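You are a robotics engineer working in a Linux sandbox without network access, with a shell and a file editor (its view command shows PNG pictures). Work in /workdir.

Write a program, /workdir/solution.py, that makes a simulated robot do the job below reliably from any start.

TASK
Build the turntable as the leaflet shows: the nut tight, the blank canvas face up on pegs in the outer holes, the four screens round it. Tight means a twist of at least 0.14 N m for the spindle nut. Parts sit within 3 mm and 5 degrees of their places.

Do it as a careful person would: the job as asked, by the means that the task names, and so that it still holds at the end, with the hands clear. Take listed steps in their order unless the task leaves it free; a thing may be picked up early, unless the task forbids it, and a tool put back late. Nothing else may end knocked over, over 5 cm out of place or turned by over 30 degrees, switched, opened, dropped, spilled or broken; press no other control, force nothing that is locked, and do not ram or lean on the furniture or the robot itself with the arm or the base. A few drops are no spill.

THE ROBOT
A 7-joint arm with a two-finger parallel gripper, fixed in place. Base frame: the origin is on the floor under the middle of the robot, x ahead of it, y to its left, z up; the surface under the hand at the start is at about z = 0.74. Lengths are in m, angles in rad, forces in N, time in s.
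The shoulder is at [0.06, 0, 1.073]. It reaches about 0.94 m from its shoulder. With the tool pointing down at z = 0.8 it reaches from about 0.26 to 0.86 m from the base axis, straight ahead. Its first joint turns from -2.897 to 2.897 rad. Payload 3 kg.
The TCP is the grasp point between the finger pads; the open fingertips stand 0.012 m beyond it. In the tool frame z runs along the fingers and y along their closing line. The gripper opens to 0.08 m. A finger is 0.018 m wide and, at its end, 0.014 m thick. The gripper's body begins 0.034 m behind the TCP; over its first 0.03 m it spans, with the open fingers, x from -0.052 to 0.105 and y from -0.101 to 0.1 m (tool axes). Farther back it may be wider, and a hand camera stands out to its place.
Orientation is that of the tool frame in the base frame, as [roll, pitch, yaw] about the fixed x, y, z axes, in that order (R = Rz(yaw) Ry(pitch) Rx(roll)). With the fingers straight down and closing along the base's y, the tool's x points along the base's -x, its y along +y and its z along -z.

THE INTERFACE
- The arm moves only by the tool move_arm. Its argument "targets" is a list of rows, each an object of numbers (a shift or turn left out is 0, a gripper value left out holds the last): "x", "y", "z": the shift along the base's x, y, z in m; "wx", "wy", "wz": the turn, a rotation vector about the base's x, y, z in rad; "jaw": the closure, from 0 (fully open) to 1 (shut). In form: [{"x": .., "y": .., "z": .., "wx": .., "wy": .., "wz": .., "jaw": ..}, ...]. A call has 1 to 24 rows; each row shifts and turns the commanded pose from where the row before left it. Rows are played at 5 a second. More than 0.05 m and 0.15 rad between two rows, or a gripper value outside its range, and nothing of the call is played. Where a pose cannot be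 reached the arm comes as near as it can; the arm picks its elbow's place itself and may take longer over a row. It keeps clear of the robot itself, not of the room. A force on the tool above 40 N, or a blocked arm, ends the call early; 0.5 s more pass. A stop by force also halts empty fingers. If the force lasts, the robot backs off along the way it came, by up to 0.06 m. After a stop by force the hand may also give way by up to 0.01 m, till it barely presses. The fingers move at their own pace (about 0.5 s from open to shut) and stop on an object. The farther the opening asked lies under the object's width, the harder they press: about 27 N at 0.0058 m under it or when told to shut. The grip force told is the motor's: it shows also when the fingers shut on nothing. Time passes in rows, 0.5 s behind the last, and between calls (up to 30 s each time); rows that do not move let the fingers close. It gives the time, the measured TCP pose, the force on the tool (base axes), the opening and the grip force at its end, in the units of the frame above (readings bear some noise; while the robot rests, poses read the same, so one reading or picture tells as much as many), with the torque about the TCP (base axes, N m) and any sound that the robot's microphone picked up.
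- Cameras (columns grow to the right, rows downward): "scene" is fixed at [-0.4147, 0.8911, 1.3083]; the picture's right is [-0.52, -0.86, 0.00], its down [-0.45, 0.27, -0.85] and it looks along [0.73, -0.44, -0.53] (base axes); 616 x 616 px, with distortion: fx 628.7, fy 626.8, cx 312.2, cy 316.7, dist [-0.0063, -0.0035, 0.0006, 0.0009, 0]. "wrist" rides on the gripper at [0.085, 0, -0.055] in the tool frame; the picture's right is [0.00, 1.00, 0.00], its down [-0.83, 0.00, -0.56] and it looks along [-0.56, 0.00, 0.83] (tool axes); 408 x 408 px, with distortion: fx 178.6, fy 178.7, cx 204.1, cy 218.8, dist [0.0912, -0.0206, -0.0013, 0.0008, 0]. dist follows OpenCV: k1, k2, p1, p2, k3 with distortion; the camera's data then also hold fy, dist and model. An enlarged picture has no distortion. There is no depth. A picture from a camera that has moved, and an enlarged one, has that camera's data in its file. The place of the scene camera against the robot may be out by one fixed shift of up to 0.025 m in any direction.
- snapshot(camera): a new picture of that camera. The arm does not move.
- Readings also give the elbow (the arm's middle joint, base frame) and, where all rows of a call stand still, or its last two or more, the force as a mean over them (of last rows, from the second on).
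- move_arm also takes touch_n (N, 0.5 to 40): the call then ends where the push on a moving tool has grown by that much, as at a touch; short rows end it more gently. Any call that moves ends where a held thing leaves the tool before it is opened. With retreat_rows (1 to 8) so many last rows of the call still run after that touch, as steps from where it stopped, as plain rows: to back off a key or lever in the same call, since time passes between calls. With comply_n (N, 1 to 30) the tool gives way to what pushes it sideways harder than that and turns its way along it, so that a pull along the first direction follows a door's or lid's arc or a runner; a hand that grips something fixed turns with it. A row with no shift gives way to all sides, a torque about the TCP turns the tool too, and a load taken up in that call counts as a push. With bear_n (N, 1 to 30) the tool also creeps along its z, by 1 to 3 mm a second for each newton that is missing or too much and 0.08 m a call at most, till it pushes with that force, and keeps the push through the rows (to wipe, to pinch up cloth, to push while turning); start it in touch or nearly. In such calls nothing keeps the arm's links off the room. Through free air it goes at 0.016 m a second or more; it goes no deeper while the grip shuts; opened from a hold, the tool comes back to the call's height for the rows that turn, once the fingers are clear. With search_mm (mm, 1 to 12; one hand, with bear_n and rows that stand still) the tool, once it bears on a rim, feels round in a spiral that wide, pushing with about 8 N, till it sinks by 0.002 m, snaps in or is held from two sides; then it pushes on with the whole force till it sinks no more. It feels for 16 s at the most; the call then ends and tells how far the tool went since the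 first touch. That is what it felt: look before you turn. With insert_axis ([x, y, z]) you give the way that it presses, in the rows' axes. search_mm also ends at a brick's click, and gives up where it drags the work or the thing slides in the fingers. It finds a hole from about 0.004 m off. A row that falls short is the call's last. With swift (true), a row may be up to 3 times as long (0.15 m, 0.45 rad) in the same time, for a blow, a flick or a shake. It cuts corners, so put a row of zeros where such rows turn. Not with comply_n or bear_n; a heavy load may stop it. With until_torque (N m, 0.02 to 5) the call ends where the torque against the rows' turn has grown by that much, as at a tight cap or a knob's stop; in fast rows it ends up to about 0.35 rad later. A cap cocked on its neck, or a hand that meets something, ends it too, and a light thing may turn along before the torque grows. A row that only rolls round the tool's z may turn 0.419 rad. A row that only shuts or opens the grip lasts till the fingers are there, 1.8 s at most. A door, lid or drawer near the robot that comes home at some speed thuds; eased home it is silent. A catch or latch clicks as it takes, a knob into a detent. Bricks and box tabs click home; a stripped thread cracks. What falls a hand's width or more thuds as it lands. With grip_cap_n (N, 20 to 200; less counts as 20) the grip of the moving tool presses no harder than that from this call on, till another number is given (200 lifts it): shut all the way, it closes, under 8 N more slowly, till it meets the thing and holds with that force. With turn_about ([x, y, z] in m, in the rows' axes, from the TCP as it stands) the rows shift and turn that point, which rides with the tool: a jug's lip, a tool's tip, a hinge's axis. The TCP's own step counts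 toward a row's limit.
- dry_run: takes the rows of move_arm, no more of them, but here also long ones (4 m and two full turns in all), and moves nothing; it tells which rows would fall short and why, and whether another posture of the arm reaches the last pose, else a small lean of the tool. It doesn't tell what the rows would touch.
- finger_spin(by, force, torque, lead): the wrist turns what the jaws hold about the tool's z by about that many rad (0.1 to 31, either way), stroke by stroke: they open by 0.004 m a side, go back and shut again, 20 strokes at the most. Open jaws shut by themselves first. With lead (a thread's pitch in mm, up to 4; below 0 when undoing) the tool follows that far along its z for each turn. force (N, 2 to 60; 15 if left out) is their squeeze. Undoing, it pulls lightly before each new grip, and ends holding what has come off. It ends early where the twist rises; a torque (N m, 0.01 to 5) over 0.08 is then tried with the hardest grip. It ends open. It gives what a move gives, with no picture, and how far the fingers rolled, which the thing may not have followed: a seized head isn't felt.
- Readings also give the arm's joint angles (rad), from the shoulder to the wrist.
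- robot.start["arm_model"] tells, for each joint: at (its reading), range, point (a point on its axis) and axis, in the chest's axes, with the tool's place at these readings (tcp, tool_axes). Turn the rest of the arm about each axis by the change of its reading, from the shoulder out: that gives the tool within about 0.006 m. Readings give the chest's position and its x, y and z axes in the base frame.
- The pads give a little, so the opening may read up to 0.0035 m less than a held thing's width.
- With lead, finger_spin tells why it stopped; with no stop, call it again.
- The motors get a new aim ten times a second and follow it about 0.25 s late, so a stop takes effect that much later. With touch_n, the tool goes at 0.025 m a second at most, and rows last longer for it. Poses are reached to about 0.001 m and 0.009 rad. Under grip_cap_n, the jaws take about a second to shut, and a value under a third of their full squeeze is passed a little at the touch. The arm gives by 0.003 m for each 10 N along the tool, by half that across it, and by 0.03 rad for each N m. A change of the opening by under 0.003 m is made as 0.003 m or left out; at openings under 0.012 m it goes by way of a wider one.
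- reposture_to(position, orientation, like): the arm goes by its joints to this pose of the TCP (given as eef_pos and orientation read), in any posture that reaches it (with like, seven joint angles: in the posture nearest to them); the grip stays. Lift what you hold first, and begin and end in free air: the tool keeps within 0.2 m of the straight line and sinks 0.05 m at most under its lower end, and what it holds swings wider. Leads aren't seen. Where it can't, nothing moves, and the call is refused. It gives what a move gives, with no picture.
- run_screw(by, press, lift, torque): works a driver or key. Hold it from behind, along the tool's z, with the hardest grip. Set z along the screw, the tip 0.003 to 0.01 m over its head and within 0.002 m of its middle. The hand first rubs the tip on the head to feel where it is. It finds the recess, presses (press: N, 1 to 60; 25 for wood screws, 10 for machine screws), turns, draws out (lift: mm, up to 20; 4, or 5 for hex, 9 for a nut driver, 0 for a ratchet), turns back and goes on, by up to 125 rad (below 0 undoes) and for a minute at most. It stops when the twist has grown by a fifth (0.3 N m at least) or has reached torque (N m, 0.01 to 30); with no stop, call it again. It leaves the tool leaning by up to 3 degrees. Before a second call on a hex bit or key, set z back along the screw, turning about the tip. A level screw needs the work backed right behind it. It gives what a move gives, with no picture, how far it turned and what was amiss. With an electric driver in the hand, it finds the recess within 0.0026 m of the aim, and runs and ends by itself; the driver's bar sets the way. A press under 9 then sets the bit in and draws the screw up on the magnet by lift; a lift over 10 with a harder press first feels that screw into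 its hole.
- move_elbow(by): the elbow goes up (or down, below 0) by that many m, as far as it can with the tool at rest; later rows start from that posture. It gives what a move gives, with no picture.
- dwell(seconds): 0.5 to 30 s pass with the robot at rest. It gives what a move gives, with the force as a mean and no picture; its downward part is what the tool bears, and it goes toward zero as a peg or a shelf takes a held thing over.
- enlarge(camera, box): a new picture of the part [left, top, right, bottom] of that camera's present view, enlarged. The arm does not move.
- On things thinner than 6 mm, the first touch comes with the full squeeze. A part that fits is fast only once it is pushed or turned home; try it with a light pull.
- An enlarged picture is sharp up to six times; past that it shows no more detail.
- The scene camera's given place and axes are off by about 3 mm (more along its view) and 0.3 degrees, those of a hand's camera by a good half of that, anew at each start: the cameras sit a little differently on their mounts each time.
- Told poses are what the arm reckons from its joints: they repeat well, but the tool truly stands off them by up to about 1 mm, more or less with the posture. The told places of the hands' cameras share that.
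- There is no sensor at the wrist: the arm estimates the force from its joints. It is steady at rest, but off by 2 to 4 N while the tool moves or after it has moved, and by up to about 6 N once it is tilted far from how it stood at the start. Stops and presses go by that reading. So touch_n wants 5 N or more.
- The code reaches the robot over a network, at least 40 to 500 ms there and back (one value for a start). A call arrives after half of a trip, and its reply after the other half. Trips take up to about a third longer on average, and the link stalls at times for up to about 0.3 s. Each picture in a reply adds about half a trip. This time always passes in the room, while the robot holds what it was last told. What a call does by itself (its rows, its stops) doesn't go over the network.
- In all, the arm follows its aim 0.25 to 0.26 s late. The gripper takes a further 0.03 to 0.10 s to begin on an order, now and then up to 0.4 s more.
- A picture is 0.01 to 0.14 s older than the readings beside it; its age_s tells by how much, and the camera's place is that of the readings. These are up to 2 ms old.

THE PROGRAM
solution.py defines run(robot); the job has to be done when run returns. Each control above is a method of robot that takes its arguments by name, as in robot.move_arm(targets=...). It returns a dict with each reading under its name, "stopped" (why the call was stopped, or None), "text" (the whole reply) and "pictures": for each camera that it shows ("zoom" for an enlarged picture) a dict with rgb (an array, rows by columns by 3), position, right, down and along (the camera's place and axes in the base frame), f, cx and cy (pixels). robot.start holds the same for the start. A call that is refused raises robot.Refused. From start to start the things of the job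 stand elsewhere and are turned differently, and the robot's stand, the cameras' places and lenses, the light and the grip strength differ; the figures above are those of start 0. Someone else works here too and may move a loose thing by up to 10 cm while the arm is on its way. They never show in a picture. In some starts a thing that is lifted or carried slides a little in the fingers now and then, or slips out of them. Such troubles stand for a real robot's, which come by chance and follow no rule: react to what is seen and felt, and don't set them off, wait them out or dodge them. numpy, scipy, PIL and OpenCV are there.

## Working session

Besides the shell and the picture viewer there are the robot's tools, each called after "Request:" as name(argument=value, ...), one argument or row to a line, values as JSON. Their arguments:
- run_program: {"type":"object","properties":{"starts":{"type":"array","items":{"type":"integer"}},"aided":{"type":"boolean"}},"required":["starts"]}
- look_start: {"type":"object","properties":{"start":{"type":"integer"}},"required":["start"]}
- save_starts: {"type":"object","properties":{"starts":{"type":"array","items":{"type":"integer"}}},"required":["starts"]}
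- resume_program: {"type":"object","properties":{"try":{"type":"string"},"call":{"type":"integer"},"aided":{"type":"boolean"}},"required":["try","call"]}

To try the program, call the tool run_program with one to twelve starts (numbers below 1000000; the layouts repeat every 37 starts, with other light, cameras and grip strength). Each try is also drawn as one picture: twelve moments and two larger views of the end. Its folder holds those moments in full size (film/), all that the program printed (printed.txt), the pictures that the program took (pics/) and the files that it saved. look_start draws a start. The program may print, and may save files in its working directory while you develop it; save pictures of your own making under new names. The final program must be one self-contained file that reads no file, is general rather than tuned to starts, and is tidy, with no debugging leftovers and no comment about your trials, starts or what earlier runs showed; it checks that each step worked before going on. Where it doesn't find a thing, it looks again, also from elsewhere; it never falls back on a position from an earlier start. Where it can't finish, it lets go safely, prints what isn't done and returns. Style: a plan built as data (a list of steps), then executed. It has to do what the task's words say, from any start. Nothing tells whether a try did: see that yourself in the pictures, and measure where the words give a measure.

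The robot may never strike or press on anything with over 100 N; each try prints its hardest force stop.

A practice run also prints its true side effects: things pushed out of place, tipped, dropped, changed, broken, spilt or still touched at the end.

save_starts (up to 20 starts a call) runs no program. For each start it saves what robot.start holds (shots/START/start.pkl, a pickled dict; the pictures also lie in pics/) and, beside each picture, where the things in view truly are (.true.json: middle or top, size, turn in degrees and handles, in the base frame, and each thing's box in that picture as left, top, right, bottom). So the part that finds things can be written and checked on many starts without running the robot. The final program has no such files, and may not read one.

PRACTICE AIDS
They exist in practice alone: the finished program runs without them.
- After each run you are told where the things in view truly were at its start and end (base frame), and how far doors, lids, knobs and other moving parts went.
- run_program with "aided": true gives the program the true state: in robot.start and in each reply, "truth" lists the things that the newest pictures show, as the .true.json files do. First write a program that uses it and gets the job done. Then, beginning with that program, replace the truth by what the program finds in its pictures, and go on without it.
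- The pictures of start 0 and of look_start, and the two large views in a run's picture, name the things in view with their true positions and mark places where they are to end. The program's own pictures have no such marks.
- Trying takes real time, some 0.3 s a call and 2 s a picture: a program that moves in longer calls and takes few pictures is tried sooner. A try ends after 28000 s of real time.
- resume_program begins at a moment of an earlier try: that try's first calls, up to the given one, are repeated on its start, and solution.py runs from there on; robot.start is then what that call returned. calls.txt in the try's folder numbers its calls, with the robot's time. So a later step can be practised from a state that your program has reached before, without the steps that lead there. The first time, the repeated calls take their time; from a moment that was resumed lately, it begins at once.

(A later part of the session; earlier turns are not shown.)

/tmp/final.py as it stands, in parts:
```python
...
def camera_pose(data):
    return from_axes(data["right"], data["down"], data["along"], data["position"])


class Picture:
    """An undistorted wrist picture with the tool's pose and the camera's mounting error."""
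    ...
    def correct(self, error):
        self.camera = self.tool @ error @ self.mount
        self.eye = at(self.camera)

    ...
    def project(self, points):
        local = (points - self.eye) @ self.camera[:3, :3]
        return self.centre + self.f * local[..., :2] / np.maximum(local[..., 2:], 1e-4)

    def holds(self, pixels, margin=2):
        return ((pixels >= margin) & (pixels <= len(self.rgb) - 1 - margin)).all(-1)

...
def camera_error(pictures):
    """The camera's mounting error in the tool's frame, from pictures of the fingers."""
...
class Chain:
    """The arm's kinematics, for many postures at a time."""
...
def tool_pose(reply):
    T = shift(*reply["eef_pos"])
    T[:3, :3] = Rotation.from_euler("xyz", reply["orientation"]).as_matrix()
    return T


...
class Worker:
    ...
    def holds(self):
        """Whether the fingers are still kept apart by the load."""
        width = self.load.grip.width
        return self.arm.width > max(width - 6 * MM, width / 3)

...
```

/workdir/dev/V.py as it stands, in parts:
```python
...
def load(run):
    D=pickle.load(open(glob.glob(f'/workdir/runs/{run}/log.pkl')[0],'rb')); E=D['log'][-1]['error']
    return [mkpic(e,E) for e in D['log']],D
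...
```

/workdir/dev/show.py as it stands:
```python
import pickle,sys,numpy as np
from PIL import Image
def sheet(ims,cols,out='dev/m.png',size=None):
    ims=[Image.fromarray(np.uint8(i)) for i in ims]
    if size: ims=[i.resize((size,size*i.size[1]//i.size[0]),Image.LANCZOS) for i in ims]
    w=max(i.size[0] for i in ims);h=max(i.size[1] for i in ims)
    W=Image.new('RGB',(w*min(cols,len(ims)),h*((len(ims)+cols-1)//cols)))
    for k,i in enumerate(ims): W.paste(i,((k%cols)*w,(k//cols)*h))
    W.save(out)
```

```bash
cd /workdir && cat src/c_pictures.py
```

```text
# ---------------------------------------------------------------- pictures and fits

@dataclass(eq=False)
class Thing:
    """A thing is astray if it has fallen and may lie tilted on others."""
    name: str
    shape: Shape
    pose: np.ndarray
    astray: bool = False


def camera_pose(data):
    return from_axes(data["right"], data["down"], data["along"], data["position"])


class Picture:
    """An undistorted wrist picture with the tool's pose and the camera's mounting error."""

    def __init__(self, data, tool, mount, opening, error):
        self.rgb = np.float32(data["rgb"])
        self.f, self.centre = data["f"], np.array([data["cx"], data["cy"]]) - 0.5
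        self.tool, self.mount, self.opening = tool, mount, opening
        self.correct(error)
        self.held, self._tensors = [], {}

    def correct(self, error):
        self.camera = self.tool @ error @ self.mount
        self.eye = at(self.camera)

    def hand(self):
        fingers = [Thing("finger", FINGERS[side], self.tool @ shift(y=side * self.opening / 2)) for side in FINGERS]
        return [Thing("palm", PALM, self.tool), *fingers]

    def project(self, points):
        local = (points - self.eye) @ self.camera[:3, :3]
        return self.centre + self.f * local[..., :2] / np.maximum(local[..., 2:], 1e-4)

    def holds(self, pixels, margin=2):
        return ((pixels >= margin) & (pixels <= len(self.rgb) - 1 - margin)).all(-1)

    def sees(self, points, things=(), hand=True):
        seen = self.holds(self.project(points))
        for thing in [*self.hand() * hand, *self.held, *things]:
            back, left = inv(thing.pose), np.flatnonzero(seen)
            seen[left] = ~thing.shape.hides(carry(back, points[left]), carry(back, self.eye))
        return seen

    def motion(self, points, frame):
        """Pixels moved by the points for a small shift and turn along the axes of frame."""
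        axes = frame[:3, :3].T
        ways = np.concatenate([np.broadcast_to(axes, (len(points), 3, 3)),
                               np.cross(axes, (points - at(frame))[:, None])], 1)
        return (self.project(points[:, None] + 1e-5 * ways) - self.project(points)[:, None]) / 1e-5

    def tensor(self, blur):
        """Edge strength by direction (cosine and sine of twice its angle), 1 for a clear edge."""
        if blur not in self._tensors:
            smooth = cv2.GaussianBlur(self.rgb, (0, 0), 1.0)
            gx, gy = (cv2.Sobel(smooth, -1, *d, scale=1 / 8) for d in ((1, 0), (0, 1)))
            parts = np.dstack([(gx * gx - gy * gy).sum(2), 2 * (gx * gy).sum(2), (gx * gx + gy * gy).sum(2)])
            floor = 8 * np.percentile(parts[..., 2], 40) + 1.0
            local = cv2.GaussianBlur(parts[..., 2], (0, 0), 1.5)
            strength = parts[..., :2] / (0.6 * parts[..., 2] + 0.4 * local + floor)[..., None]
            self._tensors[blur] = cv2.GaussianBlur(strength, (0, 0), blur) * max(1, blur / 1.6)
        return self._tensors[blur]

    def level_tensor(self):
        """The same for the directions that the edges would have on a level plane."""
        strength = self.tensor(1.0) @ np.complex64([1, 1j])
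        across, (x, y) = np.sqrt(strength), np.float32((np.arange(len(self.rgb))[:, None] - self.centre) / self.f).T
        normals = np.dstack([across.real, across.imag, -across.real * x - across.imag * y[:, None]])
        doubled = (normals @ np.complex64(self.camera[0, :3] + 1j * self.camera[1, :3])) ** 2
        doubled *= np.abs(strength) / (np.abs(doubled) + 1e-9)
        return np.dstack([doubled.real, doubled.imag])


def sample(image, pixels):
    pixels = np.float32(pixels)
    return cv2.remap(image, pixels[..., 0], pixels[..., 1], cv2.INTER_LINEAR, borderMode=cv2.BORDER_REPLICATE)


def outline(thing, picture, others=(), spacing=4, hand=True):
    """The visible edge points of a thing, and the edges' normals in the picture."""
    shape = thing.shape
    to_eye = unit(carry(inv(thing.pose), picture.eye) - shape.points)
    front_a, front_b = ((to_eye * faces).sum(1) > np.sin(DEG) for faces in (shape.faces_a, shape.faces_b))
    index = np.flatnonzero((front_a != front_b) | (front_a & shape.sharp))
    points = carry(thing.pose, shape.points[index])
    pixels = picture.project(points)
    along = unit(picture.project(carry(thing.pose, shape.points[index] + 1e-4 * shape.runs[index])) - pixels)
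    keep = np.flatnonzero(picture.holds(pixels))
    keep = keep[picture.sees(points[keep], [thing, *others], hand)]
    cells = np.c_[pixels[keep] // spacing, np.abs(along[keep, 0]) > 0.7]
    keep = keep[np.unique(cells, axis=0, return_index=True)[1]]
    return points[keep], along[keep, ::-1] * (1, -1)


def edge_offsets(picture, points, normals, reach):
    """How far along its normal the nearest clear edge lies from each point, and its weight."""
    steps = np.arange(-reach - 2, reach + 2.1, 0.5)
    lines = picture.project(points)[:, None] + steps[:, None] * normals[:, None]
    aside = (normals[:, ::-1] * (1, -1))[:, None]
    profile = sum(sample(picture.rgb, lines + k * aside) for k in (-1.5, -0.5, 0.5, 1.5)) / 4
    profile = cv2.GaussianBlur(profile, (9, 1), 1.4)
    slope = np.linalg.norm(profile[:, 2:] - profile[:, :-2], axis=2)
    steps, before, middle, after = steps[2:-2], slope[:, :-2], slope[:, 1:-1], slope[:, 2:]
    clear = middle ** 2 / (middle ** 2 + (2.5 * np.percentile(slope, 30) + 1) ** 2)
    merit = (middle >= before) * (middle > after) * clear * middle ** 0.5 * np.exp(-(steps / reach) ** 2)
    best = np.arange(len(points)), merit.argmax(1)
    bend = np.minimum(before[best] - 2 * middle[best] + after[best], -1e-6)
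    offsets = steps[best[1]] + 0.25 * np.clip((before[best] - after[best]) / bend, -2, 2)
    return offsets, clear[best] ** 2 * (merit[best] > 0)


def measure(thing, picture, frame, reach, others=(), hand=True):
    """Equations that tie a small move of the thing to the edges near its outline."""
    points, normals = outline(thing, picture, others, hand=hand)
    if not len(points):
        return []
    rows = (picture.motion(points, frame) * normals[:, None]).sum(2)
    return [(rows, *edge_offsets(picture, points, normals, reach))]


def scan(thing, pictures, moves, frame, others=(), blur=2.0, hand=True, doubt=0):
    """The share of the outline that lies on edges, for each small move (six numbers in frame).

    As many points as doubt tells count as missed, so that a short outline counts for little.
    """
    total, count = np.zeros(len(moves)), doubt
    for picture in pictures:
        points, normals = outline(thing, picture, others, 4 + 2 * blur, hand)
        if len(points):
            pixels = picture.project(points) + np.tensordot(moves, picture.motion(points, frame), (1, 1))
            doubled = np.c_[normals[:, 0] ** 2 - normals[:, 1] ** 2, 2 * normals[:, 0] * normals[:, 1]]
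            total += ((sample(picture.tensor(blur), pixels) * doubled).sum(2) * picture.holds(pixels, 0)).sum(1)
            count += len(points)
    return total / max(count, 1)


def solve(rows, offsets, weights, spread, strayed, tolerance):
    """A robust least-squares step, held back by the expected spread of each unknown."""
    step = np.zeros(len(spread))
    for scale in (2.0, 1.4, 1.0, 1.0):
        agree = weights / (1 + ((offsets - rows @ step) / (scale * tolerance)) ** 2) ** 2
        scaled = rows * spread
        normal = scaled.T @ (scaled * agree[:, None]) / 4 + np.eye(len(spread))
        step = spread * np.linalg.solve(normal, scaled.T @ (agree * offsets) / 4 - strayed / spread)
    return step


def fit(thing, pictures, spread, others=(), axes=None, reaches=(6, 4, 3, 2, 2)):
    """Moves the thing onto its edges in the pictures; returns the share of them that agree.

    spread tells how far it may be off along and about the axes (those of the base by default).
    """
    spread, strayed, share = np.maximum(spread, 1e-7), np.zeros(6), 0.0
    for reach in reaches:
        frame = moved_to(np.eye(4) if axes is None else axes, at(thing.pose))
        found = sum((measure(thing, picture, frame, reach, others) for picture in pictures), [])
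        if not found:
            return 0.0
        rows, offsets, weights = map(np.concatenate, zip(*found))
        step = solve(rows, offsets, weights, spread, strayed, reach / 2)
        strayed += step
        thing.pose = frame @ twist(step) @ inv(frame) @ thing.pose
        share = np.mean(weights * (np.abs(offsets - rows @ step) < 1.5))
    return share


def camera_error(pictures):
    """The camera's mounting error in the tool's frame, from pictures of the fingers."""
    for picture in pictures:
        picture.correct(np.eye(4))
    frame, spread = shift(z=3 * MM), np.r_[[2 * MM] * 3, [0.002] * 3]
    moves = np.c_[grid(*[np.arange(-6, 6.1, 0.6) * MM] * 3), np.zeros((21 ** 3, 3))]
    scores = sum(scan(finger, [p], moves, p.tool, blur=3, hand=False) for p in pictures for finger in p.hand()[1:])
    strayed, steps = np.zeros(6), moves[scores.argmax()]
    hand = np.eye(4)
    for reach in (8, 6, 4, 3, 2, 2):
        strayed += steps
        hand = frame @ twist(steps) @ inv(frame) @ hand
        found = []
        for picture in pictures:
            picture.correct(inv(hand))
            for finger in picture.hand()[1:]:
                found += measure(finger, picture, picture.tool @ frame, reach, hand=False)
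        rows, offsets, weights = map(np.concatenate, zip(*found))
        steps = solve(rows, offsets, weights, spread, strayed, reach / 2)
    return inv(hand), np.mean(weights * (np.abs(offsets) < 1.5))
```

Request:
run_program(
  starts=[383,384,385,386,387,388,389,390,391,392],
)

```text
start 383: the program ran to its end; ended at 1138 s after 637 calls; force stops 0; side effects: none; picture: runs/063_start383/film.png
truly, at the start (base frame, m): turntable base middle [0.292, 0.367, 0.776], turned -50.0 degrees; slide ring middle [0.475, 0.254, 0.746], turned -32.0 degrees; hub middle [0.725, 0.127, 0.756], turned -36.0 degrees; yellow arm middle [0.502, 0.129, 0.747], turned 38.0 degrees; orange arm middle [0.536, 0.091, 0.747], turned 45.0 degrees; brass collar middle [0.635, -0.024, 0.744], turned -34.0 degrees; canvas peg middle [0.623, 0.427, 0.763], turned 6.0 degrees; canvas peg middle [0.463, 0.171, 0.763], turned 29.0 degrees; canvas peg middle [0.633, 0.227, 0.772], turned -45.0 degrees; canvas peg middle [0.562, -0.066, 0.763], turned 71.0 degrees; blank canvas middle [0.144, 0.561, 0.798], turned -45.0 degrees; splash screen middle [-0.008, 0.712, 0.799], turned 45.0 degrees; splash screen middle [0.015, 0.689, 0.799], turned 45.0 degrees; splash screen middle [0.039, 0.665, 0.799], turned 45.0 degrees; splash screen middle [0.06, 0.644, 0.799], turned 45.0 degrees; spindle nut middle [0.635, 0.057, 0.748], turned 88.0 degrees
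truly, at the end (base frame, m): turntable base middle [0.292, 0.367, 0.776], turned -50.0 degrees; yellow arm middle [0.292, 0.367, 0.787], turned 130.0 degrees; orange arm middle [0.293, 0.367, 0.787], turned -140.0 degrees; canvas peg middle [0.232, 0.316, 0.804], turned -44.0 degrees; canvas peg middle [0.343, 0.306, 0.804], turned 55.0 degrees; canvas peg middle [0.241, 0.428, 0.804], turned 85.0 degrees; canvas peg middle [0.354, 0.419, 0.804], turned 110.0 degrees; blank canvas middle [0.293, 0.368, 0.822], turned -139.0 degrees; splash screen middle [0.197, 0.288, 0.807], turned -50.0 degrees; splash screen middle [0.372, 0.273, 0.807], turned 40.0 degrees; splash screen middle [0.213, 0.462, 0.807], turned 40.0 degrees; splash screen middle [0.387, 0.447, 0.807], turned 130.0 degrees; leaflet middle [0.407, 0.669, 0.873], turned -51.0 degrees

start 384: the program ran to its end; ended at 1111 s after 670 calls; force stops 0; side effects: none; picture: runs/063_start384/film.png
truly, at the start (base frame, m): turntable base middle [0.288, 0.518, 0.776], turned 135.0 degrees; slide ring middle [0.336, 0.24, 0.746], turned 71.0 degrees; hub middle [0.424, 0.315, 0.756], turned -53.0 degrees; yellow arm middle [0.465, 0.249, 0.747], turned 42.0 degrees; orange arm middle [0.556, 0.209, 0.747], turned -108.0 degrees; brass collar middle [0.384, 0.37, 0.744], turned -22.0 degrees; canvas peg middle [0.494, 0.481, 0.763], turned 43.0 degrees; canvas peg middle [0.592, 0.457, 0.763], turned -10.0 degrees; canvas peg middle [0.69, 0.473, 0.763], turned -148.0 degrees; canvas peg middle [0.564, 0.07, 0.763], turned 117.0 degrees; blank canvas middle [0.108, 0.667, 0.798], turned -45.0 degrees; splash screen middle [-0.043, 0.818, 0.799], turned 45.0 degrees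; splash screen middle [-0.02, 0.795, 0.799], turned 45.0 degrees; splash screen middle [0.004, 0.771, 0.799], turned 45.0 degrees; splash screen middle [0.025, 0.75, 0.799], turned 45.0 degrees; spindle nut middle [0.653, 0.153, 0.748], turned -165.0 degrees
truly, at the end (base frame, m): turntable base middle [0.288, 0.518, 0.776], turned 135.0 degrees; slide ring middle [0.288, 0.518, 0.76], turned -61.0 degrees; hub middle [0.288, 0.518, 0.782], turned -46.0 degrees; yellow arm middle [0.288, 0.518, 0.787], turned -135.0 degrees; orange arm middle [0.288, 0.518, 0.787], turned -46.0 degrees; canvas peg middle [0.345, 0.575, 0.804], turned -18.0 degrees; canvas peg middle [0.343, 0.46, 0.804], turned 50.0 degrees; canvas peg middle [0.233, 0.575, 0.804], turned -104.0 degrees; canvas peg middle [0.231, 0.462, 0.804], turned 87.0 degrees; blank canvas middle [0.289, 0.518, 0.822], turned -136.0 degrees; splash screen middle [0.2, 0.431, 0.807], turned 135.0 degrees; splash screen middle [0.376, 0.606, 0.807], turned 135.0 degrees; splash screen middle [0.201, 0.606, 0.807], turned 45.0 degrees; splash screen middle [0.376, 0.431, 0.807], turned 45.0 degrees; leaflet middle [0.483, 0.701, 0.873], turned -41.0 degrees
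yellow arm in the hub: the yellow arm is not where it was

start 385: the program ran to its end; ended at 921 s after 627 calls; force stops 0; side effects: none; picture: runs/063_start385/film.png
truly, at the start (base frame, m): turntable base middle [0.418, 0.549, 0.776], turned -43.0 degrees; slide ring middle [0.471, 0.228, 0.746], turned 36.0 degrees; hub middle [0.551, 0.163, 0.756], turned -154.0 degrees; yellow arm middle [0.651, 0.301, 0.747], turned -62.0 degrees; orange arm middle [0.713, 0.175, 0.747], turned -132.0 degrees; brass collar middle [0.589, 0.248, 0.744], turned 138.0 degrees; canvas peg middle [0.52, 0.366, 0.763], turned -4.0 degrees; canvas peg middle [0.665, 0.407, 0.772], turned -45.0 degrees; canvas peg middle [0.704, 0.368, 0.772], turned -45.0 degrees; canvas peg middle [0.662, 0.196, 0.763], turned -135.0 degrees; blank canvas middle [0.214, 0.702, 0.798], turned -45.0 degrees; splash screen middle [0.063, 0.853, 0.799], turned 45.0 degrees; splash screen middle [0.086, 0.831, 0.799], turned 45.0 degrees; splash screen middle [0.11, 0.807, 0.799], turned 45.0 degrees; splash screen middle [0.131, 0.786, 0.799], turned 45.0 degrees; spindle nut middle [0.597, 0.097, 0.748], turned 77.0 degrees
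truly, at the end (base frame, m): turntable base middle [0.418, 0.549, 0.776], turned -43.0 degrees; yellow arm middle [0.418, 0.549, 0.787], turned -134.0 degrees; orange arm middle [0.419, 0.549, 0.787], turned -44.0 degrees; canvas peg middle [0.362, 0.491, 0.804], turned -3.0 degrees; canvas peg middle [0.476, 0.492, 0.804], turned 92.0 degrees; canvas peg middle [0.362, 0.605, 0.804], turned 90.0 degrees; canvas peg middle [0.474, 0.607, 0.804], turned -105.0 degrees; blank canvas middle [0.42, 0.548, 0.822], turned -134.0 degrees; splash screen middle [0.509, 0.465, 0.807], turned 47.0 degrees; splash screen middle [0.334, 0.458, 0.807], turned 137.0 degrees; splash screen middle [0.327, 0.634, 0.807], turned 47.0 degrees; splash screen middle [0.503, 0.64, 0.807], turned 137.0 degrees; leaflet middle [0.684, 0.678, 0.873], turned -39.0 degrees

start 386: the program ran to its end; ended at 1041 s after 694 calls; force stops 0; side effects: none; picture: runs/063_start386/film.png
truly, at the start (base frame, m): turntable base middle [0.401, 0.372, 0.776], turned -47.0 degrees; slide ring middle [0.714, 0.063, 0.746], turned -158.0 degrees; hub middle [0.552, 0.229, 0.756], turned -86.0 degrees; yellow arm middle [0.563, 0.121, 0.747], turned 47.0 degrees; orange arm middle [0.607, 0.091, 0.747], turned 45.0 degrees; brass collar middle [0.633, -0.067, 0.744], turned 86.0 degrees; canvas peg middle [0.592, 0.433, 0.763], turned 27.0 degrees; canvas peg middle [0.675, 0.42, 0.763], turned -80.0 degrees; canvas peg middle [0.759, 0.332, 0.763], turned 69.0 degrees; canvas peg middle [0.585, -0.044, 0.763], turned 139.0 degrees; blank canvas middle [0.214, 0.561, 0.798], turned -45.0 degrees; splash screen middle [0.063, 0.712, 0.799], turned 45.0 degrees;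 splash screen middle [0.086, 0.689, 0.799], turned 45.0 degrees; splash screen middle [0.11, 0.665, 0.799], turned 45.0 degrees; splash screen middle [0.131, 0.644, 0.799], turned 45.0 degrees; spindle nut middle [0.656, 0.024, 0.748], turned 133.0 degrees
truly, at the end (base frame, m): turntable base middle [0.401, 0.372, 0.776], turned -47.0 degrees; yellow arm middle [0.401, 0.371, 0.787], turned 44.0 degrees; orange arm middle [0.401, 0.371, 0.787], turned 134.0 degrees; canvas peg middle [0.346, 0.429, 0.804], turned -71.0 degrees; canvas peg middle [0.342, 0.316, 0.804], turned -96.0 degrees; canvas peg middle [0.459, 0.427, 0.804], turned 111.0 degrees; canvas peg middle [0.456, 0.313, 0.804], turned -162.0 degrees; blank canvas middle [0.402, 0.371, 0.822], turned -137.0 degrees; splash screen middle [0.309, 0.287, 0.807], turned -47.0 degrees; splash screen middle [0.485, 0.281, 0.807], turned 43.0 degrees; splash screen middle [0.318, 0.464, 0.807], turned 43.0 degrees; splash screen middle [0.492, 0.455, 0.807], turned -47.0 degrees; leaflet middle [0.547, 0.706, 0.873], turned -54.0 degrees
peg 2 in an outer hole: the peg 2 is not where it was

start 387: the program ran to its end; ended at 961 s after 629 calls; force stops 0; side effects: none; picture: runs/063_start387/film.png
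truly, at the start (base frame, m): turntable base middle [0.32, 0.391, 0.776], turned -45.0 degrees; slide ring middle [0.616, 0.114, 0.746], turned 165.0 degrees; hub middle [0.673, 0.336, 0.756], turned 61.0 degrees; yellow arm middle [0.453, 0.177, 0.747], turned 42.0 degrees; orange arm middle [0.674, -0.004, 0.747], turned 36.0 degrees; brass collar middle [0.388, 0.214, 0.744], turned 88.0 degrees; canvas peg middle [0.497, 0.311, 0.763], turned -13.0 degrees; canvas peg middle [0.595, 0.265, 0.772], turned -45.0 degrees; canvas peg middle [0.574, 0.194, 0.763], turned 100.0 degrees; canvas peg middle [0.493, 0.093, 0.763], turned -165.0 degrees; blank canvas middle [0.144, 0.561, 0.798], turned -45.0 degrees; splash screen middle [-0.008, 0.712, 0.799], turned 45.0 degrees; splash screen middle [0.015, 0.689, 0.799], turned 45.0 degrees; splash screen middle [0.039, 0.665, 0.799], turned 45.0 degrees; splash screen middle [0.06, 0.644, 0.799], turned 45.0 degrees; spindle nut middle [0.542, 0.022, 0.748], turned 163.0 degrees
truly, at the end (base frame, m): turntable base middle [0.32, 0.391, 0.776], turned -45.0 degrees; yellow arm middle [0.32, 0.391, 0.787], turned 46.0 degrees; orange arm middle [0.32, 0.391, 0.787], turned 136.0 degrees; canvas peg middle [0.378, 0.335, 0.804], turned -12.0 degrees; canvas peg middle [0.376, 0.448, 0.804], turned 0.0 degrees; canvas peg middle [0.262, 0.446, 0.804], turned 115.0 degrees; canvas peg middle [0.264, 0.334, 0.804], turned 151.0 degrees; blank canvas middle [0.32, 0.391, 0.822], turned -133.0 degrees; splash screen middle [0.232, 0.303, 0.807], turned 135.0 degrees; splash screen middle [0.408, 0.304, 0.807], turned 45.0 degrees; splash screen middle [0.232, 0.479, 0.807], turned 45.0 degrees; splash screen middle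 [0.408, 0.479, 0.807], turned -45.0 degrees; leaflet middle [0.541, 0.62, 0.873], turned -34.0 degrees

start 388: the program ran to its end; ended at 999 s after 621 calls; force stops 0; side effects: none; picture: runs/063_start388/film.png
truly, at the start (base frame, m): turntable base middle [0.254, 0.478, 0.776], turned -46.0 degrees; slide ring middle [0.46, 0.121, 0.746], turned -28.0 degrees; hub middle [0.438, 0.385, 0.756], turned -55.0 degrees; yellow arm middle [0.426, 0.258, 0.747], turned -147.0 degrees; orange arm middle [0.614, 0.181, 0.747], turned 140.0 degrees; brass collar middle [0.505, 0.203, 0.744], turned 130.0 degrees; canvas peg middle [0.441, 0.551, 0.763], turned 116.0 degrees; canvas peg middle [0.61, 0.45, 0.763], turned -27.0 degrees; canvas peg middle [0.612, 0.395, 0.752], turned -159.0 degrees; canvas peg middle [0.678, 0.496, 0.763], turned -59.0 degrees; blank canvas middle [0.108, 0.667, 0.798], turned -45.0 degrees; splash screen middle [-0.043, 0.818, 0.799], turned 45.0 degrees; splash screen middle [-0.02, 0.795, 0.799], turned 45.0 degrees; splash screen middle [0.004, 0.771, 0.799], turned 45.0 degrees; splash screen middle [0.025, 0.75, 0.799], turned 45.0 degrees; spindle nut middle [0.678, 0.359, 0.748], turned -24.0 degrees
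truly, at the end (base frame, m): turntable base middle [0.253, 0.478, 0.776], turned -46.0 degrees; yellow arm middle [0.253, 0.478, 0.787], turned -136.0 degrees; orange arm middle [0.253, 0.478, 0.787], turned 133.0 degrees; canvas peg middle [0.196, 0.422, 0.804], turned 115.0 degrees; canvas peg middle [0.311, 0.534, 0.804], turned -14.0 degrees; canvas peg middle [0.307, 0.419, 0.804], turned -82.0 degrees; canvas peg middle [0.199, 0.537, 0.804], turned -16.0 degrees; blank canvas middle [0.253, 0.478, 0.822], turned -135.0 degrees; splash screen middle [0.165, 0.392, 0.807], turned 134.0 degrees; splash screen middle [0.34, 0.389, 0.807], turned 44.0 degrees; splash screen middle [0.168, 0.568, 0.807], turned 44.0 degrees; splash screen middle [0.343, 0.564, 0.807], turned 134.0 degrees; leaflet middle [0.534, 0.739, 0.873], turned -50.0 degrees

start 389: the program ran to its end; ended at 1259 s after 687 calls; force stops 0; side effects: none; picture: runs/063_start389/film.png
truly, at the start (base frame, m): turntable base middle [0.27, 0.395, 0.776], turned 139.0 degrees; slide ring middle [0.6, 0.395, 0.746], turned 93.0 degrees; hub middle [0.446, 0.275, 0.756], turned 102.0 degrees; yellow arm middle [0.472, 0.178, 0.747], turned 36.0 degrees; orange arm middle [0.501, 0.126, 0.747], turned 45.0 degrees; brass collar middle [0.497, 0.041, 0.744], turned -94.0 degrees; canvas peg middle [0.435, 0.51, 0.763], turned -76.0 degrees; canvas peg middle [0.559, 0.301, 0.772], turned -45.0 degrees; canvas peg middle [0.583, 0.053, 0.763], turned 90.0 degrees; canvas peg middle [0.656, 0.296, 0.763], turned 177.0 degrees; blank canvas middle [0.108, 0.596, 0.798], turned -45.0 degrees; splash screen middle [-0.043, 0.747, 0.799], turned 45.0 degrees; splash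 screen middle [-0.02, 0.725, 0.799], turned 45.0 degrees; splash screen middle [0.004, 0.701, 0.799], turned 45.0 degrees; splash screen middle [0.025, 0.68, 0.799], turned 45.0 degrees; spindle nut middle [0.609, 0.16, 0.748], turned 140.0 degrees
truly, at the end (base frame, m): turntable base middle [0.27, 0.394, 0.776], turned 139.0 degrees; slide ring middle [0.27, 0.395, 0.76], turned 66.0 degrees; hub middle [0.27, 0.395, 0.782], turned -105.0 degrees; yellow arm middle [0.269, 0.395, 0.787], turned 166.0 degrees; orange arm middle [0.269, 0.395, 0.787], turned -104.0 degrees; brass collar middle [0.27, 0.395, 0.798], turned 57.0 degrees; canvas peg middle [0.25, 0.317, 0.804], turned 136.0 degrees; canvas peg middle [0.288, 0.472, 0.804], turned -149.0 degrees; canvas peg middle [0.192, 0.414, 0.804], turned -74.0 degrees; canvas peg middle [0.379, 0.451, 0.777], turned 113.0 degrees; blank canvas middle [0.108, 0.596, 0.798], turned -45.0 degrees; splash screen middle [-0.043, 0.747, 0.799], turned 45.0 degrees; splash screen middle [-0.02, 0.725, 0.799], turned 45.0 degrees; splash screen middle [0.004, 0.701, 0.799], turned 45.0 degrees; splash screen middle [0.025, 0.68, 0.799], turned 45.0 degrees; spindle nut middle [0.27, 0.394, 0.812], turned -170.0 degrees
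peg 1 in an outer hole: a move ended early: the held thing left the tool; the commanded pose is now the measured one
peg 1 in an outer hole: the peg 4 is not where it was
peg 4 in an outer hole: the peg 4 is not found
peg 4 in an outer hole: the peg 4 is not where it was
peg 4 in an outer hole: the peg 4 is not found
peg 4 in an outer hole: the peg 4 is not where it was
peg 4 in an outer hole: the peg 4 is not where it was
Not done: peg 4 in an outer hole; cross square to the base; canvas on the pegs; canvas between the cones; cross still square; find the screens; screen 1 in its slots; screen 2 in its slots; screen 3 in its slots; screen 4 in its slots; last look

start 390: the program ran to its end; ended at 1012 s after 636 calls; force stops 0; side effects: none; picture: runs/063_start390/film.png
truly, at the start (base frame, m): turntable base middle [0.273, 0.405, 0.776], turned -45.0 degrees; slide ring middle [0.41, 0.265, 0.746], turned -64.0 degrees; hub middle [0.672, 0.39, 0.756], turned 34.0 degrees; yellow arm middle [0.456, 0.154, 0.747], turned 52.0 degrees; orange arm middle [0.65, 0.067, 0.747], turned -129.0 degrees; brass collar middle [0.509, 0.116, 0.744], turned -138.0 degrees; canvas peg middle [0.345, 0.147, 0.763], turned -21.0 degrees; canvas peg middle [0.586, 0.447, 0.763], turned -16.0 degrees; canvas peg middle [0.495, -0.003, 0.763], turned -29.0 degrees; canvas peg middle [0.71, 0.226, 0.763], turned -43.0 degrees; blank canvas middle [0.108, 0.596, 0.798], turned -45.0 degrees; splash screen middle [-0.043, 0.747, 0.799], turned 45.0 degrees; splash screen middle [-0.02, 0.725, 0.799], turned 45.0 degrees; splash screen middle [0.004, 0.701, 0.799], turned 45.0 degrees; splash screen middle [0.025, 0.68, 0.799], turned 45.0 degrees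; spindle nut middle [0.528, 0.042, 0.748], turned -176.0 degrees
truly, at the end (base frame, m): turntable base middle [0.273, 0.405, 0.776], turned -45.0 degrees; yellow arm middle [0.274, 0.405, 0.787], turned 135.0 degrees; orange arm middle [0.274, 0.405, 0.787], turned -135.0 degrees; canvas peg middle [0.217, 0.462, 0.804], turned -52.0 degrees; canvas peg middle [0.33, 0.462, 0.804], turned -31.0 degrees; canvas peg middle [0.33, 0.348, 0.804], turned 62.0 degrees; canvas peg middle [0.217, 0.348, 0.804], turned -13.0 degrees; blank canvas middle [0.274, 0.405, 0.822], turned -134.0 degrees; splash screen middle [0.185, 0.317, 0.807], turned 135.0 degrees; splash screen middle [0.361, 0.317, 0.807], turned 45.0 degrees; splash screen middle [0.361, 0.493, 0.807], turned 135.0 degrees; splash screen middle [0.186, 0.493, 0.807], turned 45.0 degrees; leaflet middle [0.437, 0.748, 0.873], turned -44.0 degrees

start 391: the program ran to its end; ended at 976 s after 683 calls; force stops 0; side effects: none; picture: runs/063_start391/film.png
truly, at the start (base frame, m): turntable base middle [0.382, 0.532, 0.776], turned -47.0 degrees; slide ring middle [0.621, 0.048, 0.746], turned -22.0 degrees; hub middle [0.51, 0.376, 0.756], turned -58.0 degrees; yellow arm middle [0.509, 0.239, 0.747], turned 47.0 degrees; orange arm middle [0.708, 0.212, 0.747], turned -31.0 degrees; brass collar middle [0.498, 0.14, 0.744], turned 5.0 degrees; canvas peg middle [0.282, 0.341, 0.763], turned -81.0 degrees; canvas peg middle [0.4, 0.299, 0.763], turned -178.0 degrees; canvas peg middle [0.645, 0.507, 0.763], turned 139.0 degrees; canvas peg middle [0.561, 0.127, 0.763], turned -168.0 degrees; blank canvas middle [0.179, 0.667, 0.798], turned -45.0 degrees; splash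 screen middle [0.028, 0.818, 0.799], turned 45.0 degrees; splash screen middle [0.05, 0.795, 0.799], turned 45.0 degrees; splash screen middle [0.074, 0.771, 0.799], turned 45.0 degrees; splash screen middle [0.095, 0.75, 0.799], turned 45.0 degrees; spindle nut middle [0.571, 0.201, 0.748], turned -9.0 degrees
truly, at the end (base frame, m): turntable base middle [0.382, 0.532, 0.776], turned -47.0 degrees; yellow arm middle [0.383, 0.532, 0.787], turned 41.0 degrees; orange arm middle [0.383, 0.532, 0.787], turned 133.0 degrees; canvas peg middle [0.437, 0.473, 0.804], turned -9.0 degrees; canvas peg middle [0.442, 0.585, 0.804], turned 148.0 degrees; canvas peg middle [0.328, 0.591, 0.804], turned 152.0 degrees; canvas peg middle [0.322, 0.479, 0.804], turned -157.0 degrees; blank canvas middle [0.382, 0.531, 0.822], turned -136.0 degrees; splash screen middle [0.292, 0.447, 0.807], turned 133.0 degrees; splash screen middle [0.468, 0.442, 0.807], turned 43.0 degrees; splash screen middle [0.297, 0.622, 0.807], turned 43.0 degrees; splash screen middle [0.473, 0.616, 0.807], turned 133.0 degrees; leaflet middle [0.54, 0.755, 0.873], turned -45.0 degrees
hub on the ring: the hub is not where it was

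start 392: the program ran to its end; ended at 973 s after 674 calls; force stops 0; side effects: none; picture: runs/063_start392/film.png
truly, at the start (base frame, m): turntable base middle [0.386, 0.441, 0.776], turned -41.0 degrees; slide ring middle [0.447, 0.131, 0.746], turned 10.0 degrees; hub middle [0.523, 0.262, 0.756], turned -9.0 degrees; yellow arm middle [0.823, 0.301, 0.747], turned -14.0 degrees; orange arm middle [0.578, 0.079, 0.747], turned 28.0 degrees; brass collar middle [0.616, -0.018, 0.744], turned 127.0 degrees; canvas peg middle [0.383, 0.179, 0.763], turned -5.0 degrees; canvas peg middle [0.63, 0.301, 0.772], turned -45.0 degrees; canvas peg middle [0.667, 0.168, 0.752], turned 136.0 degrees; canvas peg middle [0.81, 0.162, 0.763], turned -110.0 degrees; blank canvas middle [0.179, 0.596, 0.798], turned -45.0 degrees; splash screen middle [0.028, 0.747, 0.799], turned 45.0 degrees; splash screen middle [0.05, 0.725, 0.799], turned 45.0 degrees; splash screen middle [0.074, 0.701, 0.799], turned 45.0 degrees; splash screen middle [0.095, 0.68, 0.799], turned 45.0 degrees; spindle nut middle [0.732, 0.113, 0.748], turned -25.0 degrees
truly, at the end (base frame, m): turntable base middle [0.386, 0.441, 0.776], turned -41.0 degrees; yellow arm middle [0.386, 0.442, 0.787], turned 47.0 degrees; orange arm middle [0.386, 0.441, 0.787], turned 137.0 degrees; canvas peg middle [0.327, 0.496, 0.804], turned -4.0 degrees; canvas peg middle [0.44, 0.5, 0.804], turned -91.0 degrees; canvas peg middle [0.444, 0.386, 0.804], turned 77.0 degrees; canvas peg middle [0.331, 0.384, 0.804], turned 147.0 degrees; blank canvas middle [0.386, 0.441, 0.822], turned -133.0 degrees; splash screen middle [0.304, 0.348, 0.807], turned 139.0 degrees; splash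 screen middle [0.292, 0.522, 0.807], turned 49.0 degrees; splash screen middle [0.48, 0.36, 0.807], turned 49.0 degrees; splash screen middle [0.467, 0.535, 0.807], turned -41.0 degrees; leaflet middle [0.614, 0.647, 0.873], turned -42.0 degrees
slide ring on the spindle: the slide ring is not where it was
```

View /workdir/runs/063_start389/film.png

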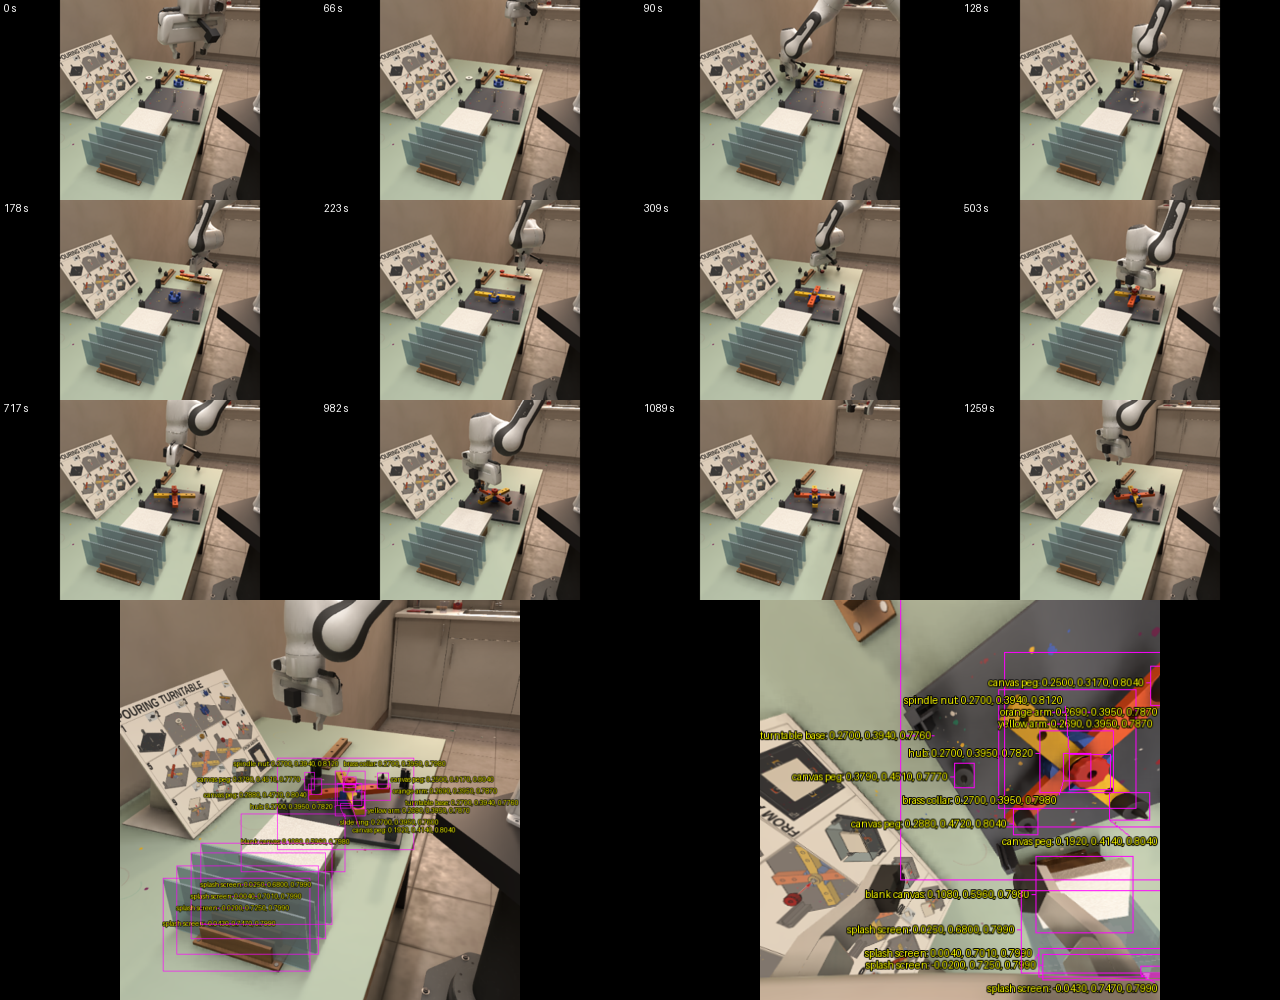

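```bash
cd /workdir && cp solution.py /tmp/final_063.py && ls runs/063_start389/pics | wc -l && ls runs/063_start389/pics | head -8; awk '{print $4}' runs/063_start389/calls.txt | uniq -c | awk '{printf "%s%s ", $1, substr($2,1,1)}' | fold -w 200
```

```text
608
000_scene.json
000_scene.png
000_wrist.json
000_wrist.png
001_wrist.json
001_wrist.png
004_zoom.json
004_zoom.png
1s 2m 2e 2m 2e 2r 1m 6e 1r 1m 6e 1r 1m 6e 1r 1m 6e 2r 1m 4e 1m 1r 2e 1m 1e 10m 1e 1m 1r 1m 2e 1m 2e 7m 1e 2m 1r 1m 2e 1m 1e 8m 1e 1m 1r 3m 2e 1m 2e 8m 1e 2m 1r 1m 2e 1m 1e 12m 1e 1m 1r 1m 2e 1m 2e 6m 
1e 1m 1r 2e 1m 1e 6m 1e 1m 1r 1m 2e 1m 2e 6m 1e 1m 1r 2e 1m 1e 4m 1e 1m 1r 1m 2e 1m 2e 10m 1e 1m 1r 2e 1m 1e 8m 1e 1m 1r 1m 2e 1m 2e 2m 1e 3f 1m 1e 1r 1m 4e 1m 1r 2e 1m 1e 8m 1e 1m 2r 2m 1r 1m 6e 1r 1
m 6e 1r 1m 6e 1r 1m 6e 2r 1m 4e 1r 1m 1e 1m 1r 7m 1r 1m 1e 1m 1r 2e 2m 1r 1m 6e 1r 1m 6e 1r 1m 6e 1r 1m 6e 2r 1m 4e 1r 1m 1e 1m 1r 1e 1m 1e 8m 1e 1m 1r 1m 2e 1m 2e 6m 1e 1m 1r 1e 1m 1e 4m 1e 1m 2r 1m 
2e 2m 2e 7m 1e 1m 2r 1e 1m 1e 7m 1e 1m 2r 1m 2e 1m 2e 8m 1e 2m 2r 1m 6e 1r 1m 6e 1r 1m 6e 1r 1m 6e 2r 1m 4e 1r 1m 1e 1m 1r 9m 1r 8m 1r 1m 1e 1m 1r 1e 2m 2r 1m 6e 1r 1m 6e 1r 1m 6e 1r 1m 6e 2r 1m 4e 1r
 1m 1e 2m 1r 1m 6e 1r 1m 6e 1r 1m 6e 1r 1m 6e 2r 1m 4e 1r 1m 1e 1m 3r 1e 2m 2r 1m 6e 1r 1m 6e 1r 1m 6e 1r 1m 6e 2r 1m 4e 1r 1m 1e 1m 1r 7m 1r 1m 1e 1m 1r 1e 2m 
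```

```bash
cd /workdir && cat runs/063_start389/pics/004_zoom.json | head -c 700; echo; cat runs/063_start389/pics/001_wrist.json | head -c 900; echo; ls runs/063_start389/pics | grep zoom.png | sed 's/_zoom.png//' | tr '\n' ' ' | fold -w 220
```

```text
{"position": [-0.0606, 0.4812, 1.126], "right": [-0.0004, 1.0, 0.0046], "down": [0.8273, -0.0023, 0.5619], "along": [0.5619, 0.004, -0.8273], "f": 953.4, "cx": 429.4, "cy": -217.2, "age_s": 0.044}
{"position": [-0.0607, 0.4813, 1.126], "right": [-0.0003, 1.0, 0.0047], "down": [0.8273, -0.0024, 0.5618], "along": [0.5618, 0.004, -0.8273], "f": 178.6, "cx": 204.1, "cy": 218.8, "fy": 178.7, "dist": [0.0912, -0.0206, -0.0013, 0.0008, 0], "model": "radial", "age_s": 0.047}
004 005 009 010 015 016 017 018 019 020 024 025 026 027 028 029 033 034 035 036 037 038 042 043 044 045 046 047 052 053 054 055 059 060 063 076 081 082 085 086 096 102 103 105 116 123 124 127 128 139 144 145 148 162 167 
168 170 171 179 182 183 186 193 198 199 201 202 210 213 215 217 222 227 228 230 231 243 246 247 249 259 264 265 267 268 271 279 282 283 284 285 289 290 292 301 310 311 312 313 314 315 318 319 320 321 322 323 326 327 328 
329 330 331 334 335 336 337 338 339 344 345 346 347 350 363 366 367 372 373 374 375 376 377 380 381 382 383 384 385 389 390 391 392 393 394 397 398 399 400 401 402 407 408 409 410 413 416 418 427 432 433 435 436 443 446 
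448 454 459 460 463 464 472 476 478 487 492 493 495 496 505 511 512 513 515 516 517 520 521 522 523 524 525 528 529 530 531 532 533 536 537 538 539 540 541 546 547 548 549 552 576 579 585 586 587 588 589 590 593 595 596 
597 598 599 602 603 604 605 606 607 610 611 612 613 614 615 619 620 621 622 625 630 631 632 634 635 636 639 640 641 642 643 644 647 648 649 650 651 652 655 656 657 658 659 660 664 665 666 667 670 676 682 683 684 685 686 
687 690 691 692 693 694 695 698 699 700 701 702 703 706 707 708 709 710 711 716 717 718 719 722 734 737 
```

Request:
save_starts(
  starts=[389],
)

```text
shots/389: start.pkl, pics/000_scene.true.json, pics/000_wrist.true.json
```

```bash
cd /workdir && cat >> dev/V.py <<'EOF'
def plain(run,start):
    """pictures of a run without hook, by number"""
    st=pickle.load(open(f'/workdir/shots/{start}/start.pkl','rb')); d=f'/workdir/runs/{run}/pics/'
    mount=inv(tool_pose(st))@camera_pose(json.load(open(d+'001_wrist.json'))); P={}
    for k,f in enumerate(sorted(glob.glob(d+'*_zoom.json'))):
        data=json.load(open(f)); data['rgb']=cv2.imread(f[:-4]+'png')[...,::-1]
        P[int(os.path.basename(f).split('_')[0])]=Picture(data,camera_pose(data)@inv(mount),mount,0.03 if k<2 else 0.08,np.eye(4))
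    E,sh=camera_error(list(P.values())[:4])
    for p in P.values(): p.correct(E)
    return P,Chain(st)
EOF
cat > /tmp/t.py <<'EOF'
exec(open('/workdir/dev/V.py').read())
P,ch=plain('063_start389',389)
for first in (310,372,511,585,630,682):
    pics=[p for n,p in P.items() if n>=first][:24]
    ims=[]
    for p in pics:
        if p.holds(p.project(np.array([[.379,.451,.777]])),20)[0]: ims.append(np.uint8(p.rgb))
    cv2.imwrite(f'/tmp/s{first}.png',np.hstack(ims[:2])[...,::-1])
rows=[cv2.imread(f'/tmp/s{f}.png') for f in (310,372,511,585,630,682)]
rows=[np.pad(r,((0,0),(0,816-r.shape[1]),(0,0))) for r in rows]
cv2.imwrite('/tmp/v.png',np.vstack([np.hstack(rows[k:k+2]) for k in (0,2,4)]))
EOF
OMP_NUM_THREADS=1 python /tmp/t.py
```

```text
(no output)
```

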